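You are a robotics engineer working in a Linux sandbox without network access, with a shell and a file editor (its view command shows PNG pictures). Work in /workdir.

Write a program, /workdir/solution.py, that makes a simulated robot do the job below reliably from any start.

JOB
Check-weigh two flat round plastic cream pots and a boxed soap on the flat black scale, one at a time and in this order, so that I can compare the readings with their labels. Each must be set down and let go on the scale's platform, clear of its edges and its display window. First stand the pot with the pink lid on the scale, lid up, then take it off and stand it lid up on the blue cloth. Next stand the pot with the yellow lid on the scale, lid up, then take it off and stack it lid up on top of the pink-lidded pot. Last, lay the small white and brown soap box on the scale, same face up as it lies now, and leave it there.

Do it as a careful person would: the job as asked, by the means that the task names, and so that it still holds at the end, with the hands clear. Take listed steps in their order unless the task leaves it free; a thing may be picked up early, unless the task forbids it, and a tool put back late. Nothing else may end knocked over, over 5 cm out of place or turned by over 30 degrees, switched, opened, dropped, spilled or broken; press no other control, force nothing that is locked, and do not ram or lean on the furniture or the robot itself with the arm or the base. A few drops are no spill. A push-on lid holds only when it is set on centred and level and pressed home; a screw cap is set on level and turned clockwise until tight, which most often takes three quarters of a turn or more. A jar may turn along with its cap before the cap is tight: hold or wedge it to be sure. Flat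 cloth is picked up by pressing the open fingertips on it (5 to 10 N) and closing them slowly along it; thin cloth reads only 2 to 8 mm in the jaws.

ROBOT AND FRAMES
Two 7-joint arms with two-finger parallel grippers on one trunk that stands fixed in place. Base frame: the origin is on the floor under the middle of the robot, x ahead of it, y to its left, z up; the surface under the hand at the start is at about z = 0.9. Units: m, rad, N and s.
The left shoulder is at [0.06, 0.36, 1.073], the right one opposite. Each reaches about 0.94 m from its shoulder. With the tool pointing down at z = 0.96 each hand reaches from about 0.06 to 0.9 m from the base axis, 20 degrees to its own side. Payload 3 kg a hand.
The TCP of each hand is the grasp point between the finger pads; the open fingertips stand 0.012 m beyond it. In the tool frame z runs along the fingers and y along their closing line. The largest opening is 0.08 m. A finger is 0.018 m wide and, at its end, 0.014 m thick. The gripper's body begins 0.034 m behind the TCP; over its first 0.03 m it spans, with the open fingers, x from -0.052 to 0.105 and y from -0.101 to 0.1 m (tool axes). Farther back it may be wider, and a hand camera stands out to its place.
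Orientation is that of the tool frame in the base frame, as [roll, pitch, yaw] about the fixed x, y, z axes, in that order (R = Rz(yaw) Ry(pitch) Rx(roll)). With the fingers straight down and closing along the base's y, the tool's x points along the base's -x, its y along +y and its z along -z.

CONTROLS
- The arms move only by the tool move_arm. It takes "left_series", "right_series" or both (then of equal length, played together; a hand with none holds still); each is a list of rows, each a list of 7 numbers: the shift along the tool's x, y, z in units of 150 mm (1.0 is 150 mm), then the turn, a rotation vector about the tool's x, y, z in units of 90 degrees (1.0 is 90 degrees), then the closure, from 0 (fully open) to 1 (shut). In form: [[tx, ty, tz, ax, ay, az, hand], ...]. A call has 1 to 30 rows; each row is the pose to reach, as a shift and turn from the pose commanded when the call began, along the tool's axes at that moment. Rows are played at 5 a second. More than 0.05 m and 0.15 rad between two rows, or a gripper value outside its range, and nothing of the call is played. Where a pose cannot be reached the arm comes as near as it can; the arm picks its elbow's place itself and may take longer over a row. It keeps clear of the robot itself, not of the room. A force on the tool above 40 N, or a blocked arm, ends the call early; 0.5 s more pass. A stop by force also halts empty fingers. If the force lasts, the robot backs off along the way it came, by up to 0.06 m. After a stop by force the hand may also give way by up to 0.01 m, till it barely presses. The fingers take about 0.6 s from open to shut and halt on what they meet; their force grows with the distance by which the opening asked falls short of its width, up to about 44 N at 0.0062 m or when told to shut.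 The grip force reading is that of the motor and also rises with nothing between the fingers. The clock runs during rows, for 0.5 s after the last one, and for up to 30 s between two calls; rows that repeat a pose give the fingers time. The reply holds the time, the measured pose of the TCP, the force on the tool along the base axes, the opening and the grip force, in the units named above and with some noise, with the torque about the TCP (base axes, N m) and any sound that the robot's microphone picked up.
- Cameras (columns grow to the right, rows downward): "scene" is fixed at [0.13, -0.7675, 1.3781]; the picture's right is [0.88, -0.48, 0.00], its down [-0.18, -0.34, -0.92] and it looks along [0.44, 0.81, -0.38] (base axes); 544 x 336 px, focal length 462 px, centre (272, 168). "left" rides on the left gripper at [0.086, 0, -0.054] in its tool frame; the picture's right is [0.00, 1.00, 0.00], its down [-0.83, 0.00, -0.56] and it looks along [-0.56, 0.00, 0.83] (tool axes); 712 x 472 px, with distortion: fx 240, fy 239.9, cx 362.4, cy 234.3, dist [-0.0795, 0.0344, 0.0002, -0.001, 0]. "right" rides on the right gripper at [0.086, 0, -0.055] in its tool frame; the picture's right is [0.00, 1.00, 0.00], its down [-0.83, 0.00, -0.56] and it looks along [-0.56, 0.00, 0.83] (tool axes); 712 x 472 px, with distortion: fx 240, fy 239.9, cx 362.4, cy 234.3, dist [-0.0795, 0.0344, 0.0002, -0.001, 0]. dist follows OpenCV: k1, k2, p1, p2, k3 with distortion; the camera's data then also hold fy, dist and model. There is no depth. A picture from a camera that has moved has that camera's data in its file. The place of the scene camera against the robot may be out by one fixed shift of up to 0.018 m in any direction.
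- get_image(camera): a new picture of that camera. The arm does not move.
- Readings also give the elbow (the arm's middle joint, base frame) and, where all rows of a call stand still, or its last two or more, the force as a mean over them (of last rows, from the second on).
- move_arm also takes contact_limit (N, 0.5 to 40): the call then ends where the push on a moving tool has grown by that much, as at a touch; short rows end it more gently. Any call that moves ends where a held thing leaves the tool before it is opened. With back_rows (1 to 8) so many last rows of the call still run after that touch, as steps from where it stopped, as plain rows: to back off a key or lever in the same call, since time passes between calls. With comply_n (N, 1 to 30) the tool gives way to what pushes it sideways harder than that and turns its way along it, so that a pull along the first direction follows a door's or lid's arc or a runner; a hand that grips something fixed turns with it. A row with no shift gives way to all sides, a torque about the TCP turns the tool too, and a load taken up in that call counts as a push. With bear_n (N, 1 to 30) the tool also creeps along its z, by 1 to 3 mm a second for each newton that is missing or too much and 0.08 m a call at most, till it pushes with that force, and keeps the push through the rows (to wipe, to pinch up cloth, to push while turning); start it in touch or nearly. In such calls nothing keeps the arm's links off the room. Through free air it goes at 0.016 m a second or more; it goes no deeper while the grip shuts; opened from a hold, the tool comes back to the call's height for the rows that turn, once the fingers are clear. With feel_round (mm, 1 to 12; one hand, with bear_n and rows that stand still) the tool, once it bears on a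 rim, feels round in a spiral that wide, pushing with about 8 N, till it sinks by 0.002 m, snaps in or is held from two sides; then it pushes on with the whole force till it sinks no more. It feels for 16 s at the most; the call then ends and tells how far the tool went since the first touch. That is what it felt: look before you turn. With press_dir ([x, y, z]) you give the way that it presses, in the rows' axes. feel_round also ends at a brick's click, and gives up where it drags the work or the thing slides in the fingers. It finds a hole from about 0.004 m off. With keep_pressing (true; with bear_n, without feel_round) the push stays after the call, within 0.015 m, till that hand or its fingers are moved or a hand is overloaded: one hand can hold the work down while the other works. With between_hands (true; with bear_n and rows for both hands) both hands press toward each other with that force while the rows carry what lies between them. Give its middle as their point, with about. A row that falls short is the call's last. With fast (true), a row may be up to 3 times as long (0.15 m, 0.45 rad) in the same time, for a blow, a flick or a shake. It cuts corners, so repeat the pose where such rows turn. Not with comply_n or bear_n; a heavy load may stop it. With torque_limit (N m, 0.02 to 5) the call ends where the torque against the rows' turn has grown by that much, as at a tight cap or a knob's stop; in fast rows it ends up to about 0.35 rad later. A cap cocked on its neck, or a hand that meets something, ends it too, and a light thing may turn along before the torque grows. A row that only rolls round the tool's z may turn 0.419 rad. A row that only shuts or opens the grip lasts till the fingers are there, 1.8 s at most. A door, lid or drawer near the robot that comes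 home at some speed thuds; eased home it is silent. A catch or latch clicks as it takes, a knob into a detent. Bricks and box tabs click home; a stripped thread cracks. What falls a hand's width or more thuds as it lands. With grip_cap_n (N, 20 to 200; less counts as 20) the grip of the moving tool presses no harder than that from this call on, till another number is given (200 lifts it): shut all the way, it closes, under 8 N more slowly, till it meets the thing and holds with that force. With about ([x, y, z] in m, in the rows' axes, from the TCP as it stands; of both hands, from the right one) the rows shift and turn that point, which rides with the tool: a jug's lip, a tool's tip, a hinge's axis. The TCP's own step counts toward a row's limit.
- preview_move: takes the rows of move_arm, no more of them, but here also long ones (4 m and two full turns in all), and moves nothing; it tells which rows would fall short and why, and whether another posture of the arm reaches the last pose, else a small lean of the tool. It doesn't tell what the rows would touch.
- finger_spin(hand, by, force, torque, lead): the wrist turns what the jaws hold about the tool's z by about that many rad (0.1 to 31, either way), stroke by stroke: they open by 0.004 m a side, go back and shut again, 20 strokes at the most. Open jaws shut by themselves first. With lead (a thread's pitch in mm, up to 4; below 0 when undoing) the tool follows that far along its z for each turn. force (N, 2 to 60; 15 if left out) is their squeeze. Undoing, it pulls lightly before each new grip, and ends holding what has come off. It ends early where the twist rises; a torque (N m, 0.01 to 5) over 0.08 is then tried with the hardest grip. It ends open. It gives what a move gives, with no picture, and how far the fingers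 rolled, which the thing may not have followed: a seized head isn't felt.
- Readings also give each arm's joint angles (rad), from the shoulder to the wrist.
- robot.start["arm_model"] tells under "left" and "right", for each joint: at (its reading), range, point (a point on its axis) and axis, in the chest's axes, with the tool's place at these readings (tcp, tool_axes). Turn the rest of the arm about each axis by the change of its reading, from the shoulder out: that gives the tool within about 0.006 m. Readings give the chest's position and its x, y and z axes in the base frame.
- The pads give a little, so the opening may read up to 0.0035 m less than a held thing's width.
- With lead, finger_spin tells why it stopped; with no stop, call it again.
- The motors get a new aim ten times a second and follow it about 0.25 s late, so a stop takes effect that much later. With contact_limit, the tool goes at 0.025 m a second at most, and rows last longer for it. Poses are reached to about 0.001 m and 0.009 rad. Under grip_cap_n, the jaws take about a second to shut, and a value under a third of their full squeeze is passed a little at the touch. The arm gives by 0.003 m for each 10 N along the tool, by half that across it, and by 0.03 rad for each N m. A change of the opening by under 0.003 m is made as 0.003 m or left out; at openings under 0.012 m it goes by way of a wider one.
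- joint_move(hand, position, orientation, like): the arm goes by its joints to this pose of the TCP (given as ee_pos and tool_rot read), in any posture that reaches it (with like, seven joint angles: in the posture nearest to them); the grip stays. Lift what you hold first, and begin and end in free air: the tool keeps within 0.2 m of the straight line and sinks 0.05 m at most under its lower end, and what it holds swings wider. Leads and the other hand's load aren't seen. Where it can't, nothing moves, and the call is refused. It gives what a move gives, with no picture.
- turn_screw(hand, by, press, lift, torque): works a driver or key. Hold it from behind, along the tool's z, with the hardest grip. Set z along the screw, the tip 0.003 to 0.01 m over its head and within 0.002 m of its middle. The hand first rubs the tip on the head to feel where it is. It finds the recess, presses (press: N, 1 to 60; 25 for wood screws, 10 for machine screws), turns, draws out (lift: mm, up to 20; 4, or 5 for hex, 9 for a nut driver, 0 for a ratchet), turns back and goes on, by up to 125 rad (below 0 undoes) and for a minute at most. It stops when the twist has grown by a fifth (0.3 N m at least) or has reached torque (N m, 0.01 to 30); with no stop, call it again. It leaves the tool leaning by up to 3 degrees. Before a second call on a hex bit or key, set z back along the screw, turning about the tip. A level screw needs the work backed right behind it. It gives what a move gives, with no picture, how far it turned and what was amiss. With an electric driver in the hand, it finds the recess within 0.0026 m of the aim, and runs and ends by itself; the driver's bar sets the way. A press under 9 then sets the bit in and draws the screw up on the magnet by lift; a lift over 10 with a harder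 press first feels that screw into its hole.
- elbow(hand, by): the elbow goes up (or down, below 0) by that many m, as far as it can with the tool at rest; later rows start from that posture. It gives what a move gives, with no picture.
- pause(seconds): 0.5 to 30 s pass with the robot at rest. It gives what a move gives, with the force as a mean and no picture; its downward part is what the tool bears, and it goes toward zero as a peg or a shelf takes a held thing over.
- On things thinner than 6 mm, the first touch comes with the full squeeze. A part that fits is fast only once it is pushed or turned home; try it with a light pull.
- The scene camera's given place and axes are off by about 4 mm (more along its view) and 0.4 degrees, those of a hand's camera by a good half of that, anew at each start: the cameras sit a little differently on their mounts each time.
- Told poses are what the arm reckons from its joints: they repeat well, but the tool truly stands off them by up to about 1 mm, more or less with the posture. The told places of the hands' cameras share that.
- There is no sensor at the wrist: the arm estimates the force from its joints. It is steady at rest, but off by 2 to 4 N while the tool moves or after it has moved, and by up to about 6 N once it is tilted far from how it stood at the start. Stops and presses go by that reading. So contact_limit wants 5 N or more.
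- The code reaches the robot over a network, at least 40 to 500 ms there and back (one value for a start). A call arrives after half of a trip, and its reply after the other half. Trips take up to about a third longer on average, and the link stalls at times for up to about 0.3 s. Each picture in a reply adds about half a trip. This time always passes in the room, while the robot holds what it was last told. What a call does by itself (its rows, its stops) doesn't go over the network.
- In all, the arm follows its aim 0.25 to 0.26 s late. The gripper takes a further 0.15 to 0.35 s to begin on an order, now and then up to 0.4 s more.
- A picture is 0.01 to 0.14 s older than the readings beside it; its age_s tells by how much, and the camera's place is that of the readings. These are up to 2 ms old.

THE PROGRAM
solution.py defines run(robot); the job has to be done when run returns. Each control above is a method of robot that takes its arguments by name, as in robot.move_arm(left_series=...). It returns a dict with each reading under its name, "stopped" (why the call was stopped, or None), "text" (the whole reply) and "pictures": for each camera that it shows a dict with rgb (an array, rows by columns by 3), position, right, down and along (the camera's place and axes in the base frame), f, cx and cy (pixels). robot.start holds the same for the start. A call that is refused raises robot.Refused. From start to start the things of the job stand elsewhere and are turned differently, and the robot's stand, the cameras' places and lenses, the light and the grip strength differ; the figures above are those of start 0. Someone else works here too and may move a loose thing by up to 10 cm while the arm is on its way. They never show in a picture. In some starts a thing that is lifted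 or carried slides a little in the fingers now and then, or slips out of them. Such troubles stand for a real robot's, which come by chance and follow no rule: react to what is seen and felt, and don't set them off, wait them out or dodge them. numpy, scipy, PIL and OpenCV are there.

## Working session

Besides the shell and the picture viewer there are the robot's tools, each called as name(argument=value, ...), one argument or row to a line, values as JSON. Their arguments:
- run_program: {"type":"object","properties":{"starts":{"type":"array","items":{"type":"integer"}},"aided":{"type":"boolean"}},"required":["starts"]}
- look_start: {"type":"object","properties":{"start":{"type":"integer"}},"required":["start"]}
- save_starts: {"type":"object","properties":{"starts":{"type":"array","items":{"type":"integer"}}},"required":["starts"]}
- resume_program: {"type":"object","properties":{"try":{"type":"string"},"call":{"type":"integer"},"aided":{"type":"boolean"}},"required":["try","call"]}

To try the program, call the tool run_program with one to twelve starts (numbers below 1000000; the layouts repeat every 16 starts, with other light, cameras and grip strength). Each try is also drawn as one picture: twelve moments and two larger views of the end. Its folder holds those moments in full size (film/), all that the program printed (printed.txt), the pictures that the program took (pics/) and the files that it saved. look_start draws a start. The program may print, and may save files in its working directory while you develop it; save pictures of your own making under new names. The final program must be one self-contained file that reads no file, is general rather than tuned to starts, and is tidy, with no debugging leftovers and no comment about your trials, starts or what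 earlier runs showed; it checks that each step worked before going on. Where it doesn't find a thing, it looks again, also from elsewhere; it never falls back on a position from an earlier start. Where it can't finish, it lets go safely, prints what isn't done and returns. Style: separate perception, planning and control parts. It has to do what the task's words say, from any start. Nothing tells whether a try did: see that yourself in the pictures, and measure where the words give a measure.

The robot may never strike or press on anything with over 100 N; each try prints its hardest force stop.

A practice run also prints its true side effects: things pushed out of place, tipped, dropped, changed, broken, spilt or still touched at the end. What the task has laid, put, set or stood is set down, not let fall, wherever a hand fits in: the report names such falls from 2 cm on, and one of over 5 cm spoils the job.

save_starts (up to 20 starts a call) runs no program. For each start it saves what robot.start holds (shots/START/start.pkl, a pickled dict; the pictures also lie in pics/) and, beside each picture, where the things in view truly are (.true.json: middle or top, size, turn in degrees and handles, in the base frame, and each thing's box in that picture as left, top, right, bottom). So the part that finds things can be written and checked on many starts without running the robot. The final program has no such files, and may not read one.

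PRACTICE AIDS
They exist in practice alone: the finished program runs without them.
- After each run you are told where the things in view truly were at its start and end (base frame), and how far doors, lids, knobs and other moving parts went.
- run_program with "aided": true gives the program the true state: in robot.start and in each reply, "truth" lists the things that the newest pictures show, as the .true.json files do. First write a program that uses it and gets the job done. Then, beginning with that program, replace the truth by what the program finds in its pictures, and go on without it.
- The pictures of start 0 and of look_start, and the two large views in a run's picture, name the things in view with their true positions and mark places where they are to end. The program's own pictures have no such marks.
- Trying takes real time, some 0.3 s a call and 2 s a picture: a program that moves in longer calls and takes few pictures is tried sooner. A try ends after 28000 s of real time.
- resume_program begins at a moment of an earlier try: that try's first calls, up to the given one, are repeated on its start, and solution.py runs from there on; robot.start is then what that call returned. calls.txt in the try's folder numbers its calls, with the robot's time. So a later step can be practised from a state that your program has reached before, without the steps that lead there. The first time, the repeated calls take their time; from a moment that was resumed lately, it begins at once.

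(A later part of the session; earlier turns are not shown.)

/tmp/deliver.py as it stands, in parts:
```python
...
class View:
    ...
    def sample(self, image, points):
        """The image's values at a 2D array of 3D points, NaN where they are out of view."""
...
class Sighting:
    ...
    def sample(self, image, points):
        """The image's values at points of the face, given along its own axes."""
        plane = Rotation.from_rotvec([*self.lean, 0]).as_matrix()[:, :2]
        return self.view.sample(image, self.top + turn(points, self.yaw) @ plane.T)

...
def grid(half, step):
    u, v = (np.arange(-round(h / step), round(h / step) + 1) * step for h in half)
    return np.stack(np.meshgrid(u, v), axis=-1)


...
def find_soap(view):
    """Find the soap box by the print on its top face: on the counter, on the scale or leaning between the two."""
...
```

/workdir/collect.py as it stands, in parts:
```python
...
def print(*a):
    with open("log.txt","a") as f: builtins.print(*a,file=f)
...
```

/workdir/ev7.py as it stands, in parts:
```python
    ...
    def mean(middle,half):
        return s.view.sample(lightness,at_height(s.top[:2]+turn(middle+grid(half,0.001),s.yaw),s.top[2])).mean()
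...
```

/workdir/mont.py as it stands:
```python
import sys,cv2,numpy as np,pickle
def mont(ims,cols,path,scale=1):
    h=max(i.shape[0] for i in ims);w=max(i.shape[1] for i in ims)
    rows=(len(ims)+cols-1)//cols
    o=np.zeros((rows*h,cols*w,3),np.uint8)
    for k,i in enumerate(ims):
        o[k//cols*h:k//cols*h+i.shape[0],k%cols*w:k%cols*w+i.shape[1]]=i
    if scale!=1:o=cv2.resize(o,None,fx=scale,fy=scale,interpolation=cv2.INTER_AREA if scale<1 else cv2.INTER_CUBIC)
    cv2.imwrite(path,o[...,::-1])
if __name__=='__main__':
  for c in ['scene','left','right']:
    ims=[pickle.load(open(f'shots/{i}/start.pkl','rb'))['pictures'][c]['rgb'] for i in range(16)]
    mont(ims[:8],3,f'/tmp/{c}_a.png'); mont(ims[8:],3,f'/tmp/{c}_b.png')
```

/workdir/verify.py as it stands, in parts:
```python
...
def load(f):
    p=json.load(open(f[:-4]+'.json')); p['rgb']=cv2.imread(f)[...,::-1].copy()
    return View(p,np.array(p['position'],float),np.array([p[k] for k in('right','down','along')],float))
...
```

```bash
cd /workdir && cat > ev13.py <<'EOF'
import glob,pickle,numpy as np,final
from verify import *
def one(f):
    v=load(f); c=[]
    def spy(s,L):
        def light(m,h): return s.sample(L,m+grid(h,0.001)).mean()
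        band=np.max([light((u,-0.02),(0.008,0.004)) for u in(-0.03,0.03)])
        prof=s.sample(L,np.array([0,0.012])+grid((0.036,0.014),0.001)).mean(axis=1)   # v=-0.002..0.026
        white=np.min([light((0,w),(0.036,0.001)) for w in(0.003,0.0185)])
        c.append(dict(top=s.top,score=s.score,bowl=light((0,-0.016),(0.007,0.003))-band,white=white-band,title=white-light((0,0.011),(0.036,0.002)),prof=prof-band)); return True
    final.is_soap=spy
    final.find_soap(v)
    return f,v.origin,c
if __name__=='__main__':
    fs=[f for p in ('016','018','022','007','011','013') for f in sorted(glob.glob(f'runs/{p}_*/pics/*left.png'))]
    print(len(fs))
    with Pool(2) as p: res=p.map(one,fs)
    pickle.dump(res,open('ev13.pkl','wb'))
EOF
time python3 ev13.py && python3 - <<'EOF'
import pickle,numpy as np
res=pickle.load(open('/workdir/ev13.pkl','rb'))
C=[(f,o,c,max(x['score'] for x in cs)==c['score']) for f,o,cs in res for c in cs if c['bowl']>0.2 and c['white']>0.2]
print(len(C),'pass bowl+white;',sum(c['title']>0.05 for f,o,c,b in C),'pass title too')
T=np.array([c['title'] for f,o,c,b in C if b and c['score']>0.85]); print('title pct',np.percentile(T,[0,1,2,5,10,50]).round(2),len(T))
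print('rejected by title only:')
for f,o,c,b in sorted(C,key=lambda x:-x[2]['score']):
    if not c['title']>0.05: print(f[5:].replace('/pics',''),b,c['top'].round(3),'%.2f bowl %.2f white %.2f title %.2f'%(c['score'],c['bowl'],c['white'],c['title']))
EOF
```

```text
595
1654 pass bowl+white; 1114 pass title too
title pct [-0.09  0.04  0.08  0.15  0.2   0.44] 558
rejected by title only:
022_start53/158_left.png True [0.49  0.108 0.934] 0.93 bowl 1.46 white 1.24 title -0.08
022_start53/158_left.png False [0.491 0.108 0.932] 0.93 bowl 1.46 white 1.25 title -0.06
022_start53/155_left.png True [0.481 0.103 0.942] 0.93 bowl 1.43 white 1.28 title -0.03
013_start7/014_left.png True [0.596 0.402 0.907] 0.92 bowl 0.99 white 0.95 title 0.05
007_start23/003_left.png True [0.593 0.4   0.915] 0.92 bowl 1.10 white 1.01 title 0.02
011_start2/176_left.png False [0.534 0.101 0.945] 0.92 bowl 1.43 white 1.10 title -0.02
013_start7/004_left.png False [0.58  0.395 0.933] 0.92 bowl 0.97 white 0.91 title -0.02
007_start23/130_left.png True [0.591 0.4   0.918] 0.92 bowl 1.09 white 1.01 title 0.05
013_start7/014_left.png False [0.58  0.396 0.932] 0.92 bowl 0.98 white 0.93 title 0.01
007_start23/130_left.png False [0.585 0.398 0.927] 0.92 bowl 1.09 white 0.99 title 0.01
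016_start28/139_left.png False [0.528 0.383 0.945] 0.92 bowl 1.21 white 1.22 title 0.00
011_start2/264_left.png False [0.533 0.103 0.946] 0.92 bowl 1.44 white 1.09 title 0.01
011_start2/029_left.png False [0.533 0.105 0.946] 0.92 bowl 1.43 white 1.11 title 0.02
011_start2/400_left.png False [0.533 0.104 0.946] 0.92 bowl 1.43 white 1.10 title 0.02
011_start2/399_left.png False [0.533 0.104 0.946] 0.92 bowl 1.43 white 1.10 title 0.02
011_start2/442_left.png False [0.532 0.104 0.946] 0.92 bowl 1.45 white 1.10 title 0.05
011_start2/443_left.png False [0.532 0.104 0.946] 0.92 bowl 1.45 white 1.09 title 0.04
022_start53/161_left.png True [0.475 0.104 0.952] 0.91 bowl 1.20 white 1.05 title -0.05
022_start53/161_left.png False [0.476 0.105 0.949] 0.91 bowl 1.20 white 1.07 title -0.03
011_start2/403_left.png False [0.533 0.104 0.946] 0.91 bowl 1.44 white 1.09 title 0.01
011_start2/357_left.png False [0.532 0.103 0.946] 0.91 bowl 1.45 white 1.07 title 0.03
007_start25/146_left.png True [0.535 0.203 0.938] 0.91 bowl 1.38 white 1.18 title -0.09
007_start25/146_left.png False [0.535 0.203 0.937] 0.91 bowl 1.38 white 1.17 title -0.09
011_start2/126_left.png False [0.532 0.104 0.946] 0.91 bowl 1.45 white 1.04 title 0.02
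011_start2/127_left.png False [0.533 0.104 0.945] 0.91 bowl 1.45 white 1.04 title 0.02
018_start44/138_left.png False [0.526 0.384 0.942] 0.91 bowl 1.20 white 1.19 title -0.00
011_start9/296_left.png False [0.505 0.387 0.955] 0.90 bowl 1.21 white 1.12 title -0.19
011_start9/164_left.png False [0.558 0.386 0.957] 0.90 bowl 1.24 white 1.15 title -0.18
013_start3/455_left.png False [0.538 0.154 0.942] 0.89 bowl 1.83 white 1.29 title 0.03
013_start3/325_left.png False [0.536 0.154 0.942] 0.89 bowl 1.88 white 1.30 title -0.05
013_start3/206_left.png False [0.533 0.155 0.943] 0.89 bowl 1.76 white 1.19 title -0.04
013_start3/107_left.png False [0.527 0.156 0.942] 0.89 bowl 1.77 white 1.19 title -0.07
016_start33/000_left.png False [0.502 0.346 0.894] 0.89 bowl 0.96 white 0.84 title 0.03
013_start3/244_left.png False [0.532 0.154 0.943] 0.89 bowl 1.87 white 1.31 title -0.03
018_start47/000_left.png True [ 0.563 -0.11   0.965] 0.89 bowl 0.36 white 0.68 title -0.04
013_start3/128_left.png False [0.553 0.335 0.955] 0.88 bowl 1.11 white 1.07 title -0.10
011_start9/116_left.png False [0.588 0.379 0.959] 0.88 bowl 1.10 white 1.12 title -0.06
011_start9/064_left.png False [0.589 0.393 0.954] 0.88 bowl 1.11 white 0.93 title -0.29
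018_start42/140_left.png False [0.408 0.403 0.958] 0.87 bowl 1.47 white 1.33 title -0.38
013_start3/225_left.png False [0.527 0.349 0.955] 0.87 bowl 0.94 white 0.91 title -0.03
011_start9/356_left.png False [0.54  0.207 0.942] 0.87 bowl 1.64 white 1.29 title -0.05
007_start23/155_left.png False [0.519 0.334 0.969] 0.87 bowl 0.70 white 1.54 title -0.05
018_start1008/139_left.png False [0.523 0.465 0.951] 0.86 bowl 1.03 white 0.89 title -0.12
007_start27/133_left.png False [0.599 0.473 0.95 ] 0.86 bowl 1.09 white 1.09 title -0.13
007_start16/129_left.png False [0.524 0.462 0.951] 0.86 bowl 1.13 white 0.96 title -0.14
007_start27/003_left.png False [0.591 0.516 0.938] 0.85 bowl 0.63 white 0.79 title -0.03
007_start27/003_left.png False [0.596 0.521 0.93 ] 0.85 bowl 0.62 white 0.78 title -0.03
022_start999995/139_left.png False [0.592 0.515 0.933] 0.85 bowl 0.55 white 0.56 title -0.02
022_start999995/004_left.png False [0.586 0.51  0.943] 0.85 bowl 0.55 white 0.58 title -0.02
022_start999995/139_left.png False [0.59  0.514 0.936] 0.85 bowl 0.55 white 0.57 title -0.02
007_start27/130_left.png False [0.586 0.511 0.945] 0.85 bowl 0.60 white 0.76 title -0.03
007_start27/130_left.png False [0.592 0.516 0.937] 0.85 bowl 0.60 white 0.76 title -0.03
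018_start43/004_left.png False [0.584 0.511 0.948] 0.85 bowl 0.61 white 0.58 title -0.03
018_start43/004_left.png False [0.584 0.511 0.947] 0.85 bowl 0.61 white 0.58 title -0.03
022_start110/137_left.png False [0.638 0.391 0.949] 0.83 bowl 1.21 white 0.99 title -0.38
018_start43/137_left.png False [0.589 0.516 0.941] 0.83 bowl 0.59 white 0.57 title -0.04
018_start43/137_left.png False [0.586 0.513 0.946] 0.83 bowl 0.58 white 0.57 title -0.03
007_start16/143_left.png False [ 0.66  -0.013  1.004] 0.82 bowl 0.40 white 0.32 title 0.00
022_start55/000_left.png False [0.612 0.376 0.948] 0.82 bowl 0.60 white 0.64 title -0.01
022_start55/000_left.png False [0.613 0.377 0.946] 0.82 bowl 0.61 white 0.64 title -0.01
007_start20/144_left.png False [ 0.708 -0.061  1.004] 0.82 bowl 0.23 white 0.25 title 0.02
018_start40/159_left.png False [ 0.729 -0.077  0.983] 0.81 bowl 0.46 white 0.24 title -0.11
018_start40/159_left.png False [ 0.727 -0.076  0.984] 0.81 bowl 0.46 white 0.24 title -0.11
018_start1008/139_left.png False [0.5   0.496 0.95 ] 0.81 bowl 0.70 white 1.12 title -0.05
011_start2/427_left.png False [0.556 0.284 0.922] 0.81 bowl 0.50 white 0.39 title -0.04
011_start2/427_left.png False [0.556 0.284 0.923] 0.81 bowl 0.50 white 0.36 title -0.11
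011_start2/426_left.png False [0.557 0.284 0.921] 0.81 bowl 0.51 white 0.40 title -0.04
011_start2/426_left.png False [0.556 0.284 0.923] 0.81 bowl 0.51 white 0.39 title -0.07
011_start2/428_left.png False [0.556 0.284 0.923] 0.81 bowl 0.50 white 0.39 title -0.06
011_start2/428_left.png False [0.557 0.284 0.921] 0.81 bowl 0.50 white 0.39 title -0.05
013_start7/014_left.png False [0.632 0.4   0.912] 0.81 bowl 0.49 white 1.11 title -0.01
013_start7/014_left.png False [0.632 0.4   0.911] 0.81 bowl 0.49 white 1.10 title -0.01
022_start55/136_left.png False [0.635 0.396 0.913] 0.81 bowl 0.52 white 1.16 title -0.01
016_start39/132_left.png False [0.633 0.394 0.91 ] 0.81 bowl 0.56 white 1.31 title -0.01
022_start55/136_left.png False [0.634 0.395 0.915] 0.81 bowl 0.51 white 1.16 title -0.01
018_start1008/139_left.png False [0.506 0.502 0.937] 0.81 bowl 0.61 white 1.09 title -0.05
016_start39/132_left.png False [0.631 0.393 0.914] 0.81 bowl 0.55 white 1.31 title -0.01
013_start7/004_left.png False [0.635 0.402 0.908] 0.81 bowl 0.48 white 1.09 title -0.01
013_start7/004_left.png False [0.635 0.402 0.908] 0.81 bowl 0.48 white 1.09 title -0.01
022_start55/004_left.png False [0.636 0.396 0.911] 0.81 bowl 0.52 white 1.15 title -0.01
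022_start55/004_left.png False [0.637 0.397 0.91 ] 0.81 bowl 0.52 white 1.15 title -0.01
016_start39/004_left.png False [0.637 0.396 0.905] 0.81 bowl 0.54 white 1.29 title -0.01
016_start39/004_left.png False [0.639 0.398 0.901] 0.81 bowl 0.54 white 1.29 title -0.01
007_start16/129_left.png False [0.499 0.492 0.954] 0.81 bowl 0.90 white 1.23 title -0.03
016_start32/139_left.png False [0.506 0.503 0.935] 0.81 bowl 0.53 white 1.20 title -0.05
013_start7/170_left.png False [0.617 0.319 0.935] 0.81 bowl 0.83 white 0.93 title -0.02
016_start32/139_left.png False [0.5   0.497 0.949] 0.80 bowl 0.64 white 1.23 title -0.05
013_start7/169_left.png False [0.617 0.318 0.934] 0.80 bowl 0.83 white 0.92 title -0.02
013_start7/170_left.png False [0.615 0.319 0.938] 0.80 bowl 0.83 white 0.93 title -0.02
022_start600007/005_left.png False [0.63  0.401 0.912] 0.80 bowl 0.40 white 1.20 title -0.01
022_start600007/005_left.png False [0.618 0.392 0.929] 0.80 bowl 0.40 white 1.21 title -0.01
013_start7/169_left.png False [0.614 0.319 0.939] 0.80 bowl 0.83 white 0.93 title -0.02
022_start62/137_left.png False [0.626 0.432 0.901] 0.80 bowl 0.54 white 1.08 title -0.14
007_start23/130_left.png False [0.628 0.397 0.92 ] 0.80 bowl 0.54 white 1.20 title -0.01
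007_start23/130_left.png False [0.627 0.396 0.921] 0.80 bowl 0.53 white 1.21 title -0.01
016_start30/138_left.png False [0.609 0.425 0.925] 0.80 bowl 0.34 white 0.98 title -0.13
016_start30/005_left.png False [0.608 0.424 0.925] 0.80 bowl 0.33 white 0.98 title -0.13
018_start43/140_left.png False [0.589 0.514 0.939] 0.80 bowl 0.56 white 1.45 title -0.03
022_start110/134_left.png False [0.614 0.425 0.918] 0.80 bowl 0.45 white 1.14 title -0.13
022_start62/004_left.png False [0.612 0.425 0.92 ] 0.80 bowl 0.52 white 1.11 title -0.13
022_start62/137_left.png False [0.616 0.427 0.916] 0.80 bowl 0.53 white 1.09 title -0.14
007_start23/003_left.png False [0.628 0.397 0.92 ] 0.80 bowl 0.54 white 1.22 title -0.01
007_start23/003_left.png False [0.636 0.402 0.909] 0.80 bowl 0.54 white 1.22 title -0.01
016_start29/000_left.png False [ 0.72  -0.031  0.933] 0.80 bowl 0.25 white 1.18 title -0.04
022_start110/004_left.png False [0.611 0.423 0.922] 0.80 bowl 0.43 white 1.14 title -0.13
022_start62/004_left.png False [0.608 0.423 0.928] 0.80 bowl 0.52 white 1.10 title -0.13
016_start30/005_left.png False [0.594 0.417 0.947] 0.80 bowl 0.34 white 1.01 title -0.12
016_start30/138_left.png False [0.593 0.416 0.948] 0.80 bowl 0.34 white 1.02 title -0.11
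016_start30/159_left.png False [0.602 0.42  0.929] 0.80 bowl 0.57 white 1.32 title -0.08
022_start110/004_left.png False [0.601 0.418 0.939] 0.80 bowl 0.42 white 1.14 title -0.13
022_start94/132_left.png False [0.612 0.426 0.92 ] 0.80 bowl 0.48 white 1.14 title -0.18
022_start110/134_left.png False [0.596 0.416 0.945] 0.80 bowl 0.46 white 1.18 title -0.11
022_start78/135_left.png False [0.61  0.425 0.922] 0.80 bowl 0.47 white 1.27 title -0.15
016_start33/000_left.png False [0.459 0.33  0.957] 0.80 bowl 0.26 white 1.00 title -0.03
018_start43/140_left.png False [0.58  0.508 0.957] 0.80 bowl 0.59 white 1.49 title -0.04
022_start94/132_left.png False [0.607 0.423 0.928] 0.80 bowl 0.47 white 1.13 title -0.18
016_start33/000_left.png False [0.46  0.335 0.946] 0.80 bowl 0.25 white 0.99 title -0.04
022_start78/004_left.png False [0.607 0.424 0.927] 0.80 bowl 0.48 white 1.27 title -0.17
022_start78/135_left.png False [0.605 0.422 0.93 ] 0.80 bowl 0.46 white 1.27 title -0.15
022_start94/004_left.png False [0.607 0.423 0.928] 0.80 bowl 0.42 white 1.11 title -0.18
018_start46/131_left.png False [0.612 0.427 0.916] 0.80 bowl 0.53 white 1.17 title -0.16
022_start94/004_left.png False [0.605 0.422 0.931] 0.80 bowl 0.42 white 1.11 title -0.18
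018_start46/131_left.png False [0.61  0.426 0.92 ] 0.80 bowl 0.53 white 1.17 title -0.16
018_start46/004_left.png False [0.612 0.427 0.916] 0.80 bowl 0.51 white 1.17 title -0.16
022_start78/004_left.png False [0.598 0.419 0.941] 0.80 bowl 0.48 white 1.29 title -0.16
022_start777778/000_left.png True [ 0.722 -0.077  0.93 ] 0.80 bowl 0.20 white 1.20 title -0.04
022_start78/000_left.png False [ 0.8   -0.105  0.896] 0.80 bowl 0.22 white 1.20 title -0.04
022_start777778/000_left.png False [ 0.72  -0.074  0.934] 0.80 bowl 0.20 white 1.20 title -0.04
011_start2/339_left.png False [0.531 0.276 0.883] 0.80 bowl 0.53 white 0.56 title 0.03
022_start600007/138_left.png False [0.626 0.398 0.918] 0.79 bowl 0.39 white 1.24 title -0.00
022_start600007/138_left.png False [0.629 0.399 0.915] 0.79 bowl 0.40 white 1.24 title -0.00
011_start2/338_left.png False [0.531 0.276 0.884] 0.79 bowl 0.54 white 0.57 title 0.03
011_start2/338_left.png False [0.531 0.275 0.885] 0.79 bowl 0.54 white 0.56 title 0.04
011_start2/337_left.png False [0.531 0.276 0.883] 0.79 bowl 0.53 white 0.57 title 0.03
022_start999995/142_left.png False [0.59  0.515 0.934] 0.79 bowl 0.63 white 1.40 title -0.03
022_start999995/142_left.png False [0.586 0.511 0.942] 0.79 bowl 0.65 white 1.40 title -0.03
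018_start46/004_left.png False [0.604 0.423 0.929] 0.79 bowl 0.50 white 1.17 title -0.16
016_start30/141_left.png False [0.603 0.419 0.932] 0.79 bowl 0.53 white 1.33 title -0.08
022_start110/137_left.png False [0.603 0.417 0.933] 0.79 bowl 0.57 white 1.43 title -0.07
013_start3/377_left.png False [ 0.735 -0.043  0.906] 0.79 bowl 0.23 white 1.22 title -0.04
018_start3026/137_left.png False [0.455 0.32  0.93 ] 0.79 bowl 0.51 white 1.14 title -0.10
018_start3026/137_left.png False [0.454 0.319 0.934] 0.79 bowl 0.51 white 1.14 title -0.10
016_start30/141_left.png False [0.603 0.42  0.932] 0.79 bowl 0.54 white 1.33 title -0.08
007_start22/003_left.png False [0.514 0.413 0.896] 0.79 bowl 0.40 white 1.24 title -0.05
007_start26/003_left.png False [0.401 0.366 0.917] 0.79 bowl 0.45 white 1.26 title -0.18
007_start26/003_left.png False [0.401 0.366 0.917] 0.79 bowl 0.46 white 1.26 title -0.19
016_start38/137_left.png False [0.496 0.398 0.935] 0.79 bowl 0.40 white 1.61 title -0.11
007_start27/133_left.png False [0.591 0.515 0.936] 0.79 bowl 0.53 white 1.51 title -0.02
016_start37/004_left.png False [0.474 0.321 0.917] 0.79 bowl 0.59 white 1.22 title -0.13
018_start47/005_left.png False [0.532 0.328 0.929] 0.79 bowl 0.55 white 1.72 title -0.09
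011_start2/423_left.png False [0.543 0.286 0.923] 0.79 bowl 0.33 white 0.63 title -0.01
011_start2/423_left.png False [0.543 0.286 0.923] 0.79 bowl 0.33 white 0.63 title -0.01
011_start9/462_left.png False [ 0.85  -0.064  0.868] 0.79 bowl 0.45 white 1.23 title -0.04
018_start45/139_left.png False [0.509 0.449 0.934] 0.79 bowl 0.47 white 1.38 title -0.05
016_start37/132_left.png False [0.471 0.318 0.928] 0.79 bowl 0.62 white 1.23 title -0.14
007_start21/127_left.png False [0.475 0.323 0.916] 0.79 bowl 0.58 white 1.29 title -0.11
018_start47/005_left.png False [0.53  0.326 0.935] 0.79 bowl 0.55 white 1.73 title -0.08
016_start33/137_left.png False [0.465 0.344 0.922] 0.79 bowl 0.51 white 1.42 title -0.03
018_start45/139_left.png False [0.503 0.44  0.949] 0.79 bowl 0.47 white 1.39 title -0.05
016_start31/140_left.png False [0.53  0.324 0.92 ] 0.79 bowl 0.56 white 1.62 title -0.06
018_start3026/004_left.png False [0.454 0.32  0.933] 0.79 bowl 0.51 white 1.15 title -0.10
007_start22/003_left.png False [0.509 0.409 0.91 ] 0.79 bowl 0.40 white 1.25 title -0.05
016_start31/140_left.png False [0.527 0.323 0.928] 0.79 bowl 0.57 white 1.62 title -0.06
018_start3026/004_left.png False [0.455 0.322 0.922] 0.79 bowl 0.51 white 1.14 title -0.10
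011_start9/419_left.png False [0.546 0.393 0.923] 0.79 bowl 0.23 white 0.63 title -0.02
022_start53/005_left.png False [0.47  0.323 0.921] 0.79 bowl 0.70 white 1.28 title -0.12
018_start45/005_left.png False [0.509 0.448 0.935] 0.79 bowl 0.47 white 1.37 title -0.05
< truncated lines 172-377 >
...ng False [0.492 0.346 0.937] 0.76 bowl 0.33 white 0.85 title -0.12
007_start24/130_left.png False [0.536 0.391 0.936] 0.76 bowl 0.28 white 1.77 title -0.01
013_start7/328_left.png False [0.573 0.304 0.936] 0.76 bowl 0.70 white 1.08 title -0.02
013_start7/446_left.png False [0.576 0.34  0.926] 0.76 bowl 0.44 white 1.69 title -0.05
013_start3/004_left.png False [0.38  0.416 0.939] 0.76 bowl 0.29 white 0.60 title -0.06
013_start3/014_left.png False [0.38  0.417 0.936] 0.76 bowl 0.24 white 0.62 title -0.10
022_start999995/000_left.png False [0.593 0.517 0.93 ] 0.76 bowl 0.35 white 1.24 title -0.04
013_start7/089_left.png False [0.56  0.308 0.939] 0.76 bowl 0.37 white 1.33 title -0.04
013_start3/014_left.png False [0.38  0.418 0.933] 0.76 bowl 0.24 white 0.62 title -0.09
013_start7/089_left.png False [0.558 0.305 0.944] 0.76 bowl 0.41 white 1.35 title -0.04
007_start18/125_left.png False [0.45  0.32  0.934] 0.76 bowl 0.44 white 1.88 title -0.03
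013_start3/124_left.png False [ 0.832 -0.089  0.892] 0.76 bowl 0.20 white 0.98 title -0.04
022_start999995/000_left.png False [0.589 0.51  0.944] 0.76 bowl 0.36 white 1.24 title -0.04
011_start2/334_left.png False [0.504 0.282 0.897] 0.76 bowl 0.21 white 0.71 title -0.04
007_start23/000_left.png False [0.607 0.37  0.953] 0.76 bowl 0.38 white 1.30 title -0.02
007_start23/000_left.png False [0.615 0.385 0.939] 0.76 bowl 0.38 white 1.31 title -0.02
016_start34/000_left.png False [ 0.775 -0.077  0.954] 0.76 bowl 0.23 white 1.03 title -0.03
018_start4035/004_left.png False [0.379 0.409 0.958] 0.76 bowl 0.28 white 0.65 title -0.00
013_start7/037_left.png False [0.586 0.327 0.922] 0.76 bowl 0.60 white 1.26 title -0.02
007_start19/003_left.png False [0.377 0.415 0.944] 0.76 bowl 0.26 white 0.63 title -0.03
018_start40/142_left.png False [0.526 0.391 0.941] 0.76 bowl 0.48 white 1.67 title -0.06
007_start19/003_left.png False [0.378 0.418 0.938] 0.76 bowl 0.26 white 0.64 title -0.02
018_start4035/000_left.png True [ 0.822 -0.078  0.904] 0.76 bowl 0.39 white 0.99 title -0.06
007_start24/130_left.png False [0.528 0.389 0.95 ] 0.76 bowl 0.35 white 1.76 title -0.07
011_start9/108_left.png False [0.609 0.343 0.977] 0.76 bowl 0.45 white 0.67 title -0.08
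007_start21/131_left.png False [0.465 0.326 0.934] 0.76 bowl 0.60 white 2.04 title -0.07
011_start2/287_left.png False [ 0.793 -0.098  0.934] 0.76 bowl 0.25 white 0.79 title -0.03
022_start777778/137_left.png False [0.451 0.319 0.931] 0.76 bowl 0.26 white 1.76 title -0.03
018_start40/142_left.png False [0.528 0.391 0.938] 0.76 bowl 0.44 white 1.67 title -0.06
016_start39/135_left.png False [0.617 0.384 0.926] 0.76 bowl 0.26 white 2.06 title -0.04
013_start7/130_left.png False [0.53  0.315 0.949] 0.76 bowl 0.49 white 1.43 title -0.00
013_start3/187_left.png False [0.555 0.322 0.953] 0.75 bowl 0.27 white 0.49 title -0.06
016_start34/140_left.png False [0.453 0.32  0.932] 0.75 bowl 0.64 white 2.02 title -0.01
016_start28/139_left.png False [0.493 0.397 0.955] 0.75 bowl 0.37 white 1.36 title -0.07
022_start62/000_left.png False [ 0.839 -0.098  0.933] 0.75 bowl 0.23 white 0.85 title -0.03
016_start37/135_left.png False [0.464 0.322 0.93 ] 0.75 bowl 0.57 white 2.01 title -0.10
013_start7/446_left.png False [0.562 0.337 0.945] 0.75 bowl 0.50 white 1.71 title -0.07
016_start29/000_left.png False [ 0.785 -0.048  0.945] 0.75 bowl 0.26 white 0.91 title -0.05
007_start20/129_left.png False [0.485 0.347 0.942] 0.75 bowl 0.49 white 1.35 title -0.50
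013_start7/366_left.png False [0.579 0.328 0.938] 0.75 bowl 0.56 white 1.24 title -0.01
016_start36/138_left.png False [0.487 0.349 0.945] 0.75 bowl 0.47 white 1.32 title -0.46
007_start20/129_left.png False [0.481 0.347 0.947] 0.75 bowl 0.49 white 1.20 title -0.57
022_start54/136_left.png False [0.482 0.395 0.956] 0.75 bowl 0.45 white 1.70 title 0.01
013_start7/130_left.png False [0.537 0.32  0.944] 0.75 bowl 0.46 white 1.44 title 0.00
016_start36/138_left.png False [0.484 0.349 0.951] 0.75 bowl 0.50 white 1.14 title -0.51
007_start19/123_left.png False [0.379 0.418 0.936] 0.75 bowl 0.26 white 0.67 title 0.01
011_start9/101_left.png False [0.599 0.343 0.986] 0.75 bowl 0.28 white 0.44 title -0.09
016_start31/143_left.png False [0.522 0.317 0.942] 0.75 bowl 0.37 white 1.03 title -0.04
007_start19/123_left.png False [0.379 0.419 0.935] 0.75 bowl 0.25 white 0.67 title 0.01
022_start53/138_left.png False [0.461 0.326 0.939] 0.75 bowl 0.54 white 2.03 title -0.07
016_start28/000_left.png True [0.527 0.404 0.906] 0.75 bowl 0.54 white 0.27 title -0.23
013_start7/367_left.png False [0.576 0.327 0.945] 0.75 bowl 0.56 white 1.22 title -0.02
016_start31/143_left.png False [0.522 0.318 0.942] 0.75 bowl 0.44 white 1.08 title -0.04
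022_start600007/000_left.png False [0.617 0.384 0.943] 0.75 bowl 0.28 white 1.12 title -0.02
022_start600007/000_left.png False [0.618 0.39  0.936] 0.75 bowl 0.27 white 1.12 title -0.02
016_start35/130_left.png False [0.381 0.415 0.935] 0.75 bowl 0.21 white 0.54 title -0.03
016_start35/130_left.png False [0.38  0.412 0.944] 0.75 bowl 0.22 white 0.55 title -0.04
013_start7/174_left.png False [0.615 0.318 0.944] 0.75 bowl 0.27 white 1.44 title -0.13
013_start7/253_left.png False [0.505 0.336 0.912] 0.75 bowl 0.36 white 1.36 title -0.03
022_start52/138_left.png False [0.478 0.348 0.953] 0.75 bowl 0.65 white 1.14 title -0.57
011_start9/247_left.png False [0.558 0.368 0.958] 0.75 bowl 0.30 white 0.86 title -0.11
018_start47/140_left.png False [0.521 0.32  0.948] 0.75 bowl 0.39 white 1.09 title -0.05
022_start52/138_left.png False [0.478 0.348 0.953] 0.74 bowl 0.63 white 1.11 title -0.59
011_start9/247_left.png False [0.566 0.373 0.944] 0.74 bowl 0.30 white 0.90 title -0.10
011_start9/246_left.png False [0.562 0.37  0.95 ] 0.74 bowl 0.28 white 0.85 title -0.12
011_start9/246_left.png False [0.56  0.369 0.954] 0.74 bowl 0.28 white 0.83 title -0.13
013_start7/041_left.png False [0.586 0.325 0.913] 0.74 bowl 0.49 white 1.44 title -0.03
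018_start44/138_left.png False [0.488 0.393 0.958] 0.74 bowl 0.28 white 1.37 title -0.08
011_start2/102_left.png False [0.592 0.242 0.992] 0.74 bowl 0.52 white 0.60 title -0.10
013_start7/289_left.png False [0.595 0.285 0.922] 0.74 bowl 0.25 white 0.78 title -0.07
013_start7/288_left.png False [0.594 0.285 0.924] 0.74 bowl 0.25 white 0.78 title -0.07
013_start7/288_left.png False [0.592 0.285 0.927] 0.74 bowl 0.25 white 0.79 title -0.07
018_start41/004_left.png False [0.493 0.404 0.959] 0.74 bowl 0.37 white 1.10 title -0.26
018_start41/137_left.png False [0.497 0.408 0.948] 0.74 bowl 0.34 white 1.05 title -0.28
011_start9/248_left.png False [0.564 0.372 0.946] 0.74 bowl 0.27 white 0.86 title -0.11
011_start9/101_left.png False [0.635 0.349 0.937] 0.74 bowl 0.62 white 0.49 title -0.01
018_start41/137_left.png False [0.493 0.403 0.961] 0.74 bowl 0.35 white 1.10 title -0.25
018_start41/004_left.png False [0.489 0.399 0.971] 0.74 bowl 0.38 white 1.14 title -0.24
018_start45/142_left.png False [0.505 0.464 0.957] 0.74 bowl 0.25 white 1.73 title -0.01
011_start9/248_left.png False [0.556 0.367 0.958] 0.74 bowl 0.26 white 0.74 title -0.13
013_start3/343_left.png False [0.491 0.345 0.945] 0.74 bowl 0.28 white 1.07 title -0.12
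018_start47/140_left.png False [0.518 0.316 0.959] 0.74 bowl 0.39 white 1.10 title -0.01
013_start3/343_left.png False [0.492 0.35  0.954] 0.74 bowl 0.36 white 1.08 title -0.10
018_start2017/141_left.png False [0.457 0.318 0.958] 0.73 bowl 0.33 white 1.04 title -0.05
016_start28/000_left.png False [0.496 0.386 0.963] 0.73 bowl 0.28 white 0.53 title -0.13
013_start7/408_left.png False [0.581 0.33  0.949] 0.73 bowl 0.28 white 1.55 title -0.04
011_start9/000_left.png True [0.481 0.438 0.933] 0.73 bowl 0.36 white 0.58 title 0.01
011_start9/000_left.png False [0.48  0.428 0.944] 0.73 bowl 0.36 white 0.59 title 0.00
013_start7/041_left.png False [0.586 0.326 0.924] 0.73 bowl 0.59 white 1.47 title -0.04
022_start777778/137_left.png False [0.534 0.304 0.954] 0.72 bowl 0.36 white 1.34 title -0.02
007_start25/000_left.png False [0.502 0.411 0.948] 0.72 bowl 0.25 white 0.85 title -0.32
016_start39/135_left.png False [0.612 0.405 0.96 ] 0.72 bowl 0.34 white 1.96 title -0.07
007_start25/129_left.png False [0.507 0.422 0.914] 0.72 bowl 0.27 white 0.88 title -0.27
011_start2/431_left.png False [0.537 0.291 0.95 ] 0.72 bowl 0.33 white 1.10 title -0.04
007_start25/000_left.png False [0.502 0.408 0.96 ] 0.72 bowl 0.24 white 0.89 title -0.31
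011_start9/004_left.png False [0.497 0.405 0.957] 0.72 bowl 0.24 white 0.93 title -0.24
011_start2/431_left.png False [0.537 0.293 0.952] 0.72 bowl 0.34 white 1.12 title -0.05
007_start25/129_left.png False [0.49  0.401 0.969] 0.72 bowl 0.31 white 1.05 title -0.19
011_start9/004_left.png False [0.493 0.401 0.968] 0.72 bowl 0.25 white 0.97 title -0.22
011_start2/311_left.png False [ 0.667 -0.109  0.918] 0.72 bowl 0.52 white 0.68 title -0.00
011_start2/310_left.png False [ 0.66  -0.103  0.922] 0.72 bowl 0.52 white 0.68 title -0.00
007_start25/003_left.png False [0.493 0.405 0.959] 0.72 bowl 0.31 white 1.02 title -0.21
007_start25/003_left.png False [0.491 0.402 0.964] 0.72 bowl 0.31 white 1.04 title -0.20
013_start3/149_left.png False [ 0.642 -0.039  0.93 ] 0.71 bowl 0.62 white 0.73 title 0.00
013_start7/370_left.png False [0.69  0.217 0.956] 0.71 bowl 0.57 white 0.75 title -0.01
011_start9/011_left.png False [0.497 0.406 0.956] 0.71 bowl 0.21 white 0.92 title -0.25
011_start9/011_left.png False [0.495 0.402 0.964] 0.71 bowl 0.21 white 0.95 title -0.23
013_start3/018_left.png False [0.425 0.432 0.957] 0.71 bowl 1.17 white 0.49 title -0.55
013_start3/283_left.png False [ 0.65  -0.047  0.925] 0.71 bowl 0.59 white 0.73 title -0.00
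011_start2/127_left.png False [ 0.651 -0.095  0.928] 0.71 bowl 0.49 white 0.66 title -0.00
011_start9/291_left.png False [0.561 0.354 0.931] 0.71 bowl 0.36 white 0.48 title -0.06
011_start2/180_left.png False [ 0.646 -0.091  0.933] 0.71 bowl 0.46 white 0.67 title -0.00
011_start2/126_left.png False [ 0.653 -0.096  0.926] 0.71 bowl 0.48 white 0.65 title -0.00
011_start2/360_left.png False [ 0.634 -0.08   0.939] 0.71 bowl 0.49 white 0.69 title -0.00
016_start39/000_left.png False [0.62  0.384 0.935] 0.71 bowl 0.23 white 0.97 title -0.03
016_start39/000_left.png False [0.621 0.385 0.933] 0.71 bowl 0.22 white 0.97 title -0.03
011_start2/356_left.png False [ 0.631 -0.076  0.94 ] 0.70 bowl 0.48 white 0.72 title -0.00
011_start2/399_left.png False [ 0.627 -0.074  0.944] 0.70 bowl 0.47 white 0.72 title -0.00
011_start2/400_left.png False [ 0.622 -0.069  0.946] 0.70 bowl 0.44 white 0.69 title -0.00
011_start2/083_left.png False [ 0.64  -0.087  0.935] 0.70 bowl 0.40 white 0.59 title -0.00
013_start3/402_left.png False [ 0.635 -0.034  0.934] 0.70 bowl 0.63 white 0.72 title 0.00
011_start2/357_left.png False [ 0.628 -0.074  0.942] 0.70 bowl 0.39 white 0.66 title -0.00
011_start9/290_left.png False [0.569 0.357 0.913] 0.70 bowl 0.30 white 0.46 title -0.06
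011_start2/033_left.png False [ 0.624 -0.071  0.945] 0.70 bowl 0.44 white 0.67 title -0.00
011_start9/292_left.png False [0.557 0.352 0.942] 0.70 bowl 0.45 white 0.51 title -0.07
011_start9/180_left.png False [ 0.672 -0.013  0.912] 0.70 bowl 0.57 white 0.65 title -0.00
013_start3/363_left.png False [ 0.61  -0.009  0.952] 0.70 bowl 0.54 white 0.76 title 0.00
011_start2/264_left.png False [ 0.625 -0.071  0.946] 0.70 bowl 0.41 white 0.69 title -0.00
011_start9/313_left.png False [0.626 0.028 0.942] 0.70 bowl 0.51 white 0.71 title -0.00
011_start2/265_left.png False [ 0.622 -0.069  0.948] 0.70 bowl 0.42 white 0.67 title -0.01
011_start2/446_left.png False [ 0.621 -0.069  0.946] 0.70 bowl 0.42 white 0.66 title -0.01
011_start2/442_left.png False [ 0.626 -0.074  0.943] 0.70 bowl 0.45 white 0.68 title -0.00
011_start2/314_left.png False [ 0.63  -0.077  0.943] 0.70 bowl 0.49 white 0.70 title -0.00
018_start41/000_left.png False [0.505 0.404 0.929] 0.70 bowl 0.28 white 0.77 title -0.28
011_start2/029_left.png False [ 0.625 -0.072  0.944] 0.70 bowl 0.43 white 0.65 title -0.01
011_start2/028_left.png False [ 0.626 -0.073  0.944] 0.70 bowl 0.44 white 0.68 title -0.00
013_start3/064_left.png False [ 0.677 -0.072  0.907] 0.70 bowl 0.58 white 0.65 title -0.00
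013_start7/292_left.png False [0.709 0.234 0.952] 0.70 bowl 0.32 white 0.58 title -0.02
011_start2/131_left.png False [ 0.621 -0.069  0.947] 0.70 bowl 0.41 white 0.67 title -0.00
011_start2/443_left.png False [ 0.626 -0.073  0.943] 0.69 bowl 0.39 white 0.64 title -0.00
011_start9/132_left.png False [0.638 0.018 0.939] 0.69 bowl 0.28 white 0.79 title -0.00
011_start2/403_left.png False [ 0.624 -0.07   0.946] 0.69 bowl 0.47 white 0.72 title -0.00
013_start7/000_left.png False [0.552 0.328 0.963] 0.69 bowl 0.30 white 0.28 title -0.24
011_start2/220_left.png False [ 0.617 -0.065  0.95 ] 0.69 bowl 0.46 white 0.71 title -0.00
011_start9/116_left.png False [0.651 0.363 0.918] 0.69 bowl 0.49 white 0.46 title -0.01
011_start9/400_left.png False [0.594 0.054 0.961] 0.69 bowl 0.33 white 0.53 title -0.00
013_start7/041_left.png False [0.684 0.218 0.958] 0.69 bowl 0.52 white 0.72 title -0.01
011_start2/219_left.png False [ 0.626 -0.072  0.946] 0.69 bowl 0.48 white 0.75 title -0.00
011_start9/129_left.png False [0.602 0.049 0.956] 0.69 bowl 0.37 white 0.64 title -0.00
011_start9/128_left.png False [0.602 0.049 0.956] 0.69 bowl 0.36 white 0.62 title 0.00
013_start3/455_left.png False [ 0.616 -0.015  0.947] 0.69 bowl 0.60 white 0.88 title 0.00
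011_start9/081_left.png False [0.606 0.043 0.954] 0.69 bowl 0.53 white 0.65 title 0.00
022_start53/158_left.png False [ 0.583 -0.106  0.962] 0.69 bowl 0.40 white 0.48 title -0.00
022_start53/158_left.png False [ 0.568 -0.1    0.977] 0.69 bowl 0.39 white 0.47 title -0.01
011_start9/029_left.png False [0.594 0.056 0.962] 0.68 bowl 0.46 white 0.69 title -0.00
011_start9/028_left.png False [0.609 0.044 0.954] 0.68 bowl 0.37 white 0.73 title 0.00
011_start9/309_left.png False [0.516 0.16  0.965] 0.68 bowl 0.35 white 0.57 title -0.02
011_start9/400_left.png False [0.506 0.158 0.955] 0.68 bowl 0.40 white 0.53 title -0.09
013_start3/325_left.png False [0.594 0.002 0.963] 0.68 bowl 0.65 white 0.77 title -0.00
011_start9/219_left.png False [0.509 0.157 0.957] 0.68 bowl 0.41 white 0.53 title -0.08
011_start9/028_left.png False [0.509 0.158 0.956] 0.68 bowl 0.39 white 0.52 title -0.09
011_start9/029_left.png False [0.51  0.158 0.955] 0.68 bowl 0.36 white 0.50 title -0.09
011_start9/032_left.png False [0.509 0.158 0.956] 0.68 bowl 0.35 white 0.51 title -0.08
011_start9/223_left.png False [0.509 0.156 0.956] 0.68 bowl 0.40 white 0.52 title -0.07
011_start9/397_left.png False [0.508 0.158 0.958] 0.68 bowl 0.41 white 0.54 title -0.08
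011_start9/440_left.png False [0.508 0.158 0.954] 0.68 bowl 0.39 white 0.53 title -0.08
011_start9/180_left.png False [0.506 0.157 0.957] 0.68 bowl 0.33 white 0.53 title -0.08
011_start9/396_left.png False [0.508 0.158 0.957] 0.68 bowl 0.40 white 0.53 title -0.08
real	4m21.584s
user	8m30.163s
sys	0m4.049s
```

```bash
cd /workdir && md5sum solution.py && wc -l solution.py && python3 -c "import ast;ast.parse(open('solution.py').read());print('ok')" && grep -nE "open\(|np\.load|imread|pickle|truth|imwrite|\.save\(" solution.py; sed -n 1,60p solution.py
```

```text
30b51fed1e72e7f4db4918c6c08beb6a  solution.py
971 solution.py
ok
"""Check-weigh two cream pots and a boxed soap, one at a time, on the flat black scale.

The right hand handles the pots and the left hand the soap. Each thing is found with the
hand's own camera, carried low, set down by touch and looked at again before the next step.
Lengths are in metres and angles in radians; places are in the base frame.
"""
from dataclasses import dataclass, replace

import cv2
import numpy as np
from scipy.optimize import least_squares, minimize
from scipy.spatial.transform import Rotation

# ======================================================================================
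# The things of the job
# ======================================================================================

COUNTER_Z = 0.9
CLOTH_Z = COUNTER_Z + 0.0035
SCALE_Z = COUNTER_Z + 0.024
SCALE_HALF = 0.15               # half the side of the square platform
DISPLAY_OFFSET = 0.108          # from the scale's middle to the middle of its display
DISPLAY_HALF = (0.012, 0.031)
LID_RADIUS = 0.036
LID_RIM_RADIUS = 0.035          # of the lid's top face
SOAP_HALF = (0.046, 0.031)


@dataclass(frozen=True)
class Thing:
    name: str
    hand: str
    height: float
    radius: float               # of a circle round its outline
    openings: tuple             # least and greatest of the jaws round it
    grip_height: float          # of the TCP over its foot; on a pot that is under the lid
    tint: tuple = None          # weights of log red, green and blue that pick out a lid
    label_radius: float = None  # of the round label inside the lid's coloured ring

    @property
    def is_pot(self):
        return self.tint is not None


PINK = Thing("pink-lidded pot", "right", 0.053, LID_RADIUS, (0.058, 0.069), 0.028, (1.5, -2.55, 1.05), 0.0222)
YELLOW = Thing("yellow-lidded pot", "right", 0.053, LID_RADIUS, (0.058, 0.069), 0.028, (-0.8, 1.6, -0.8), 0.0247)
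SOAP = Thing("soap box", "left", 0.034, float(np.hypot(*SOAP_HALF)), (0.056, 0.073), 0.02)


def turn(points, yaw):
    """Turn 2D points about the origin."""
    c, s = np.cos(yaw), np.sin(yaw)
    return np.asarray(points, float) @ np.array([[c, s], [-s, c]])


def at_height(xy, z):
    xy = np.asarray(xy, float)
    return np.concatenate([xy, np.full(xy.shape[:-1] + (1,), z)], axis=-1)
```

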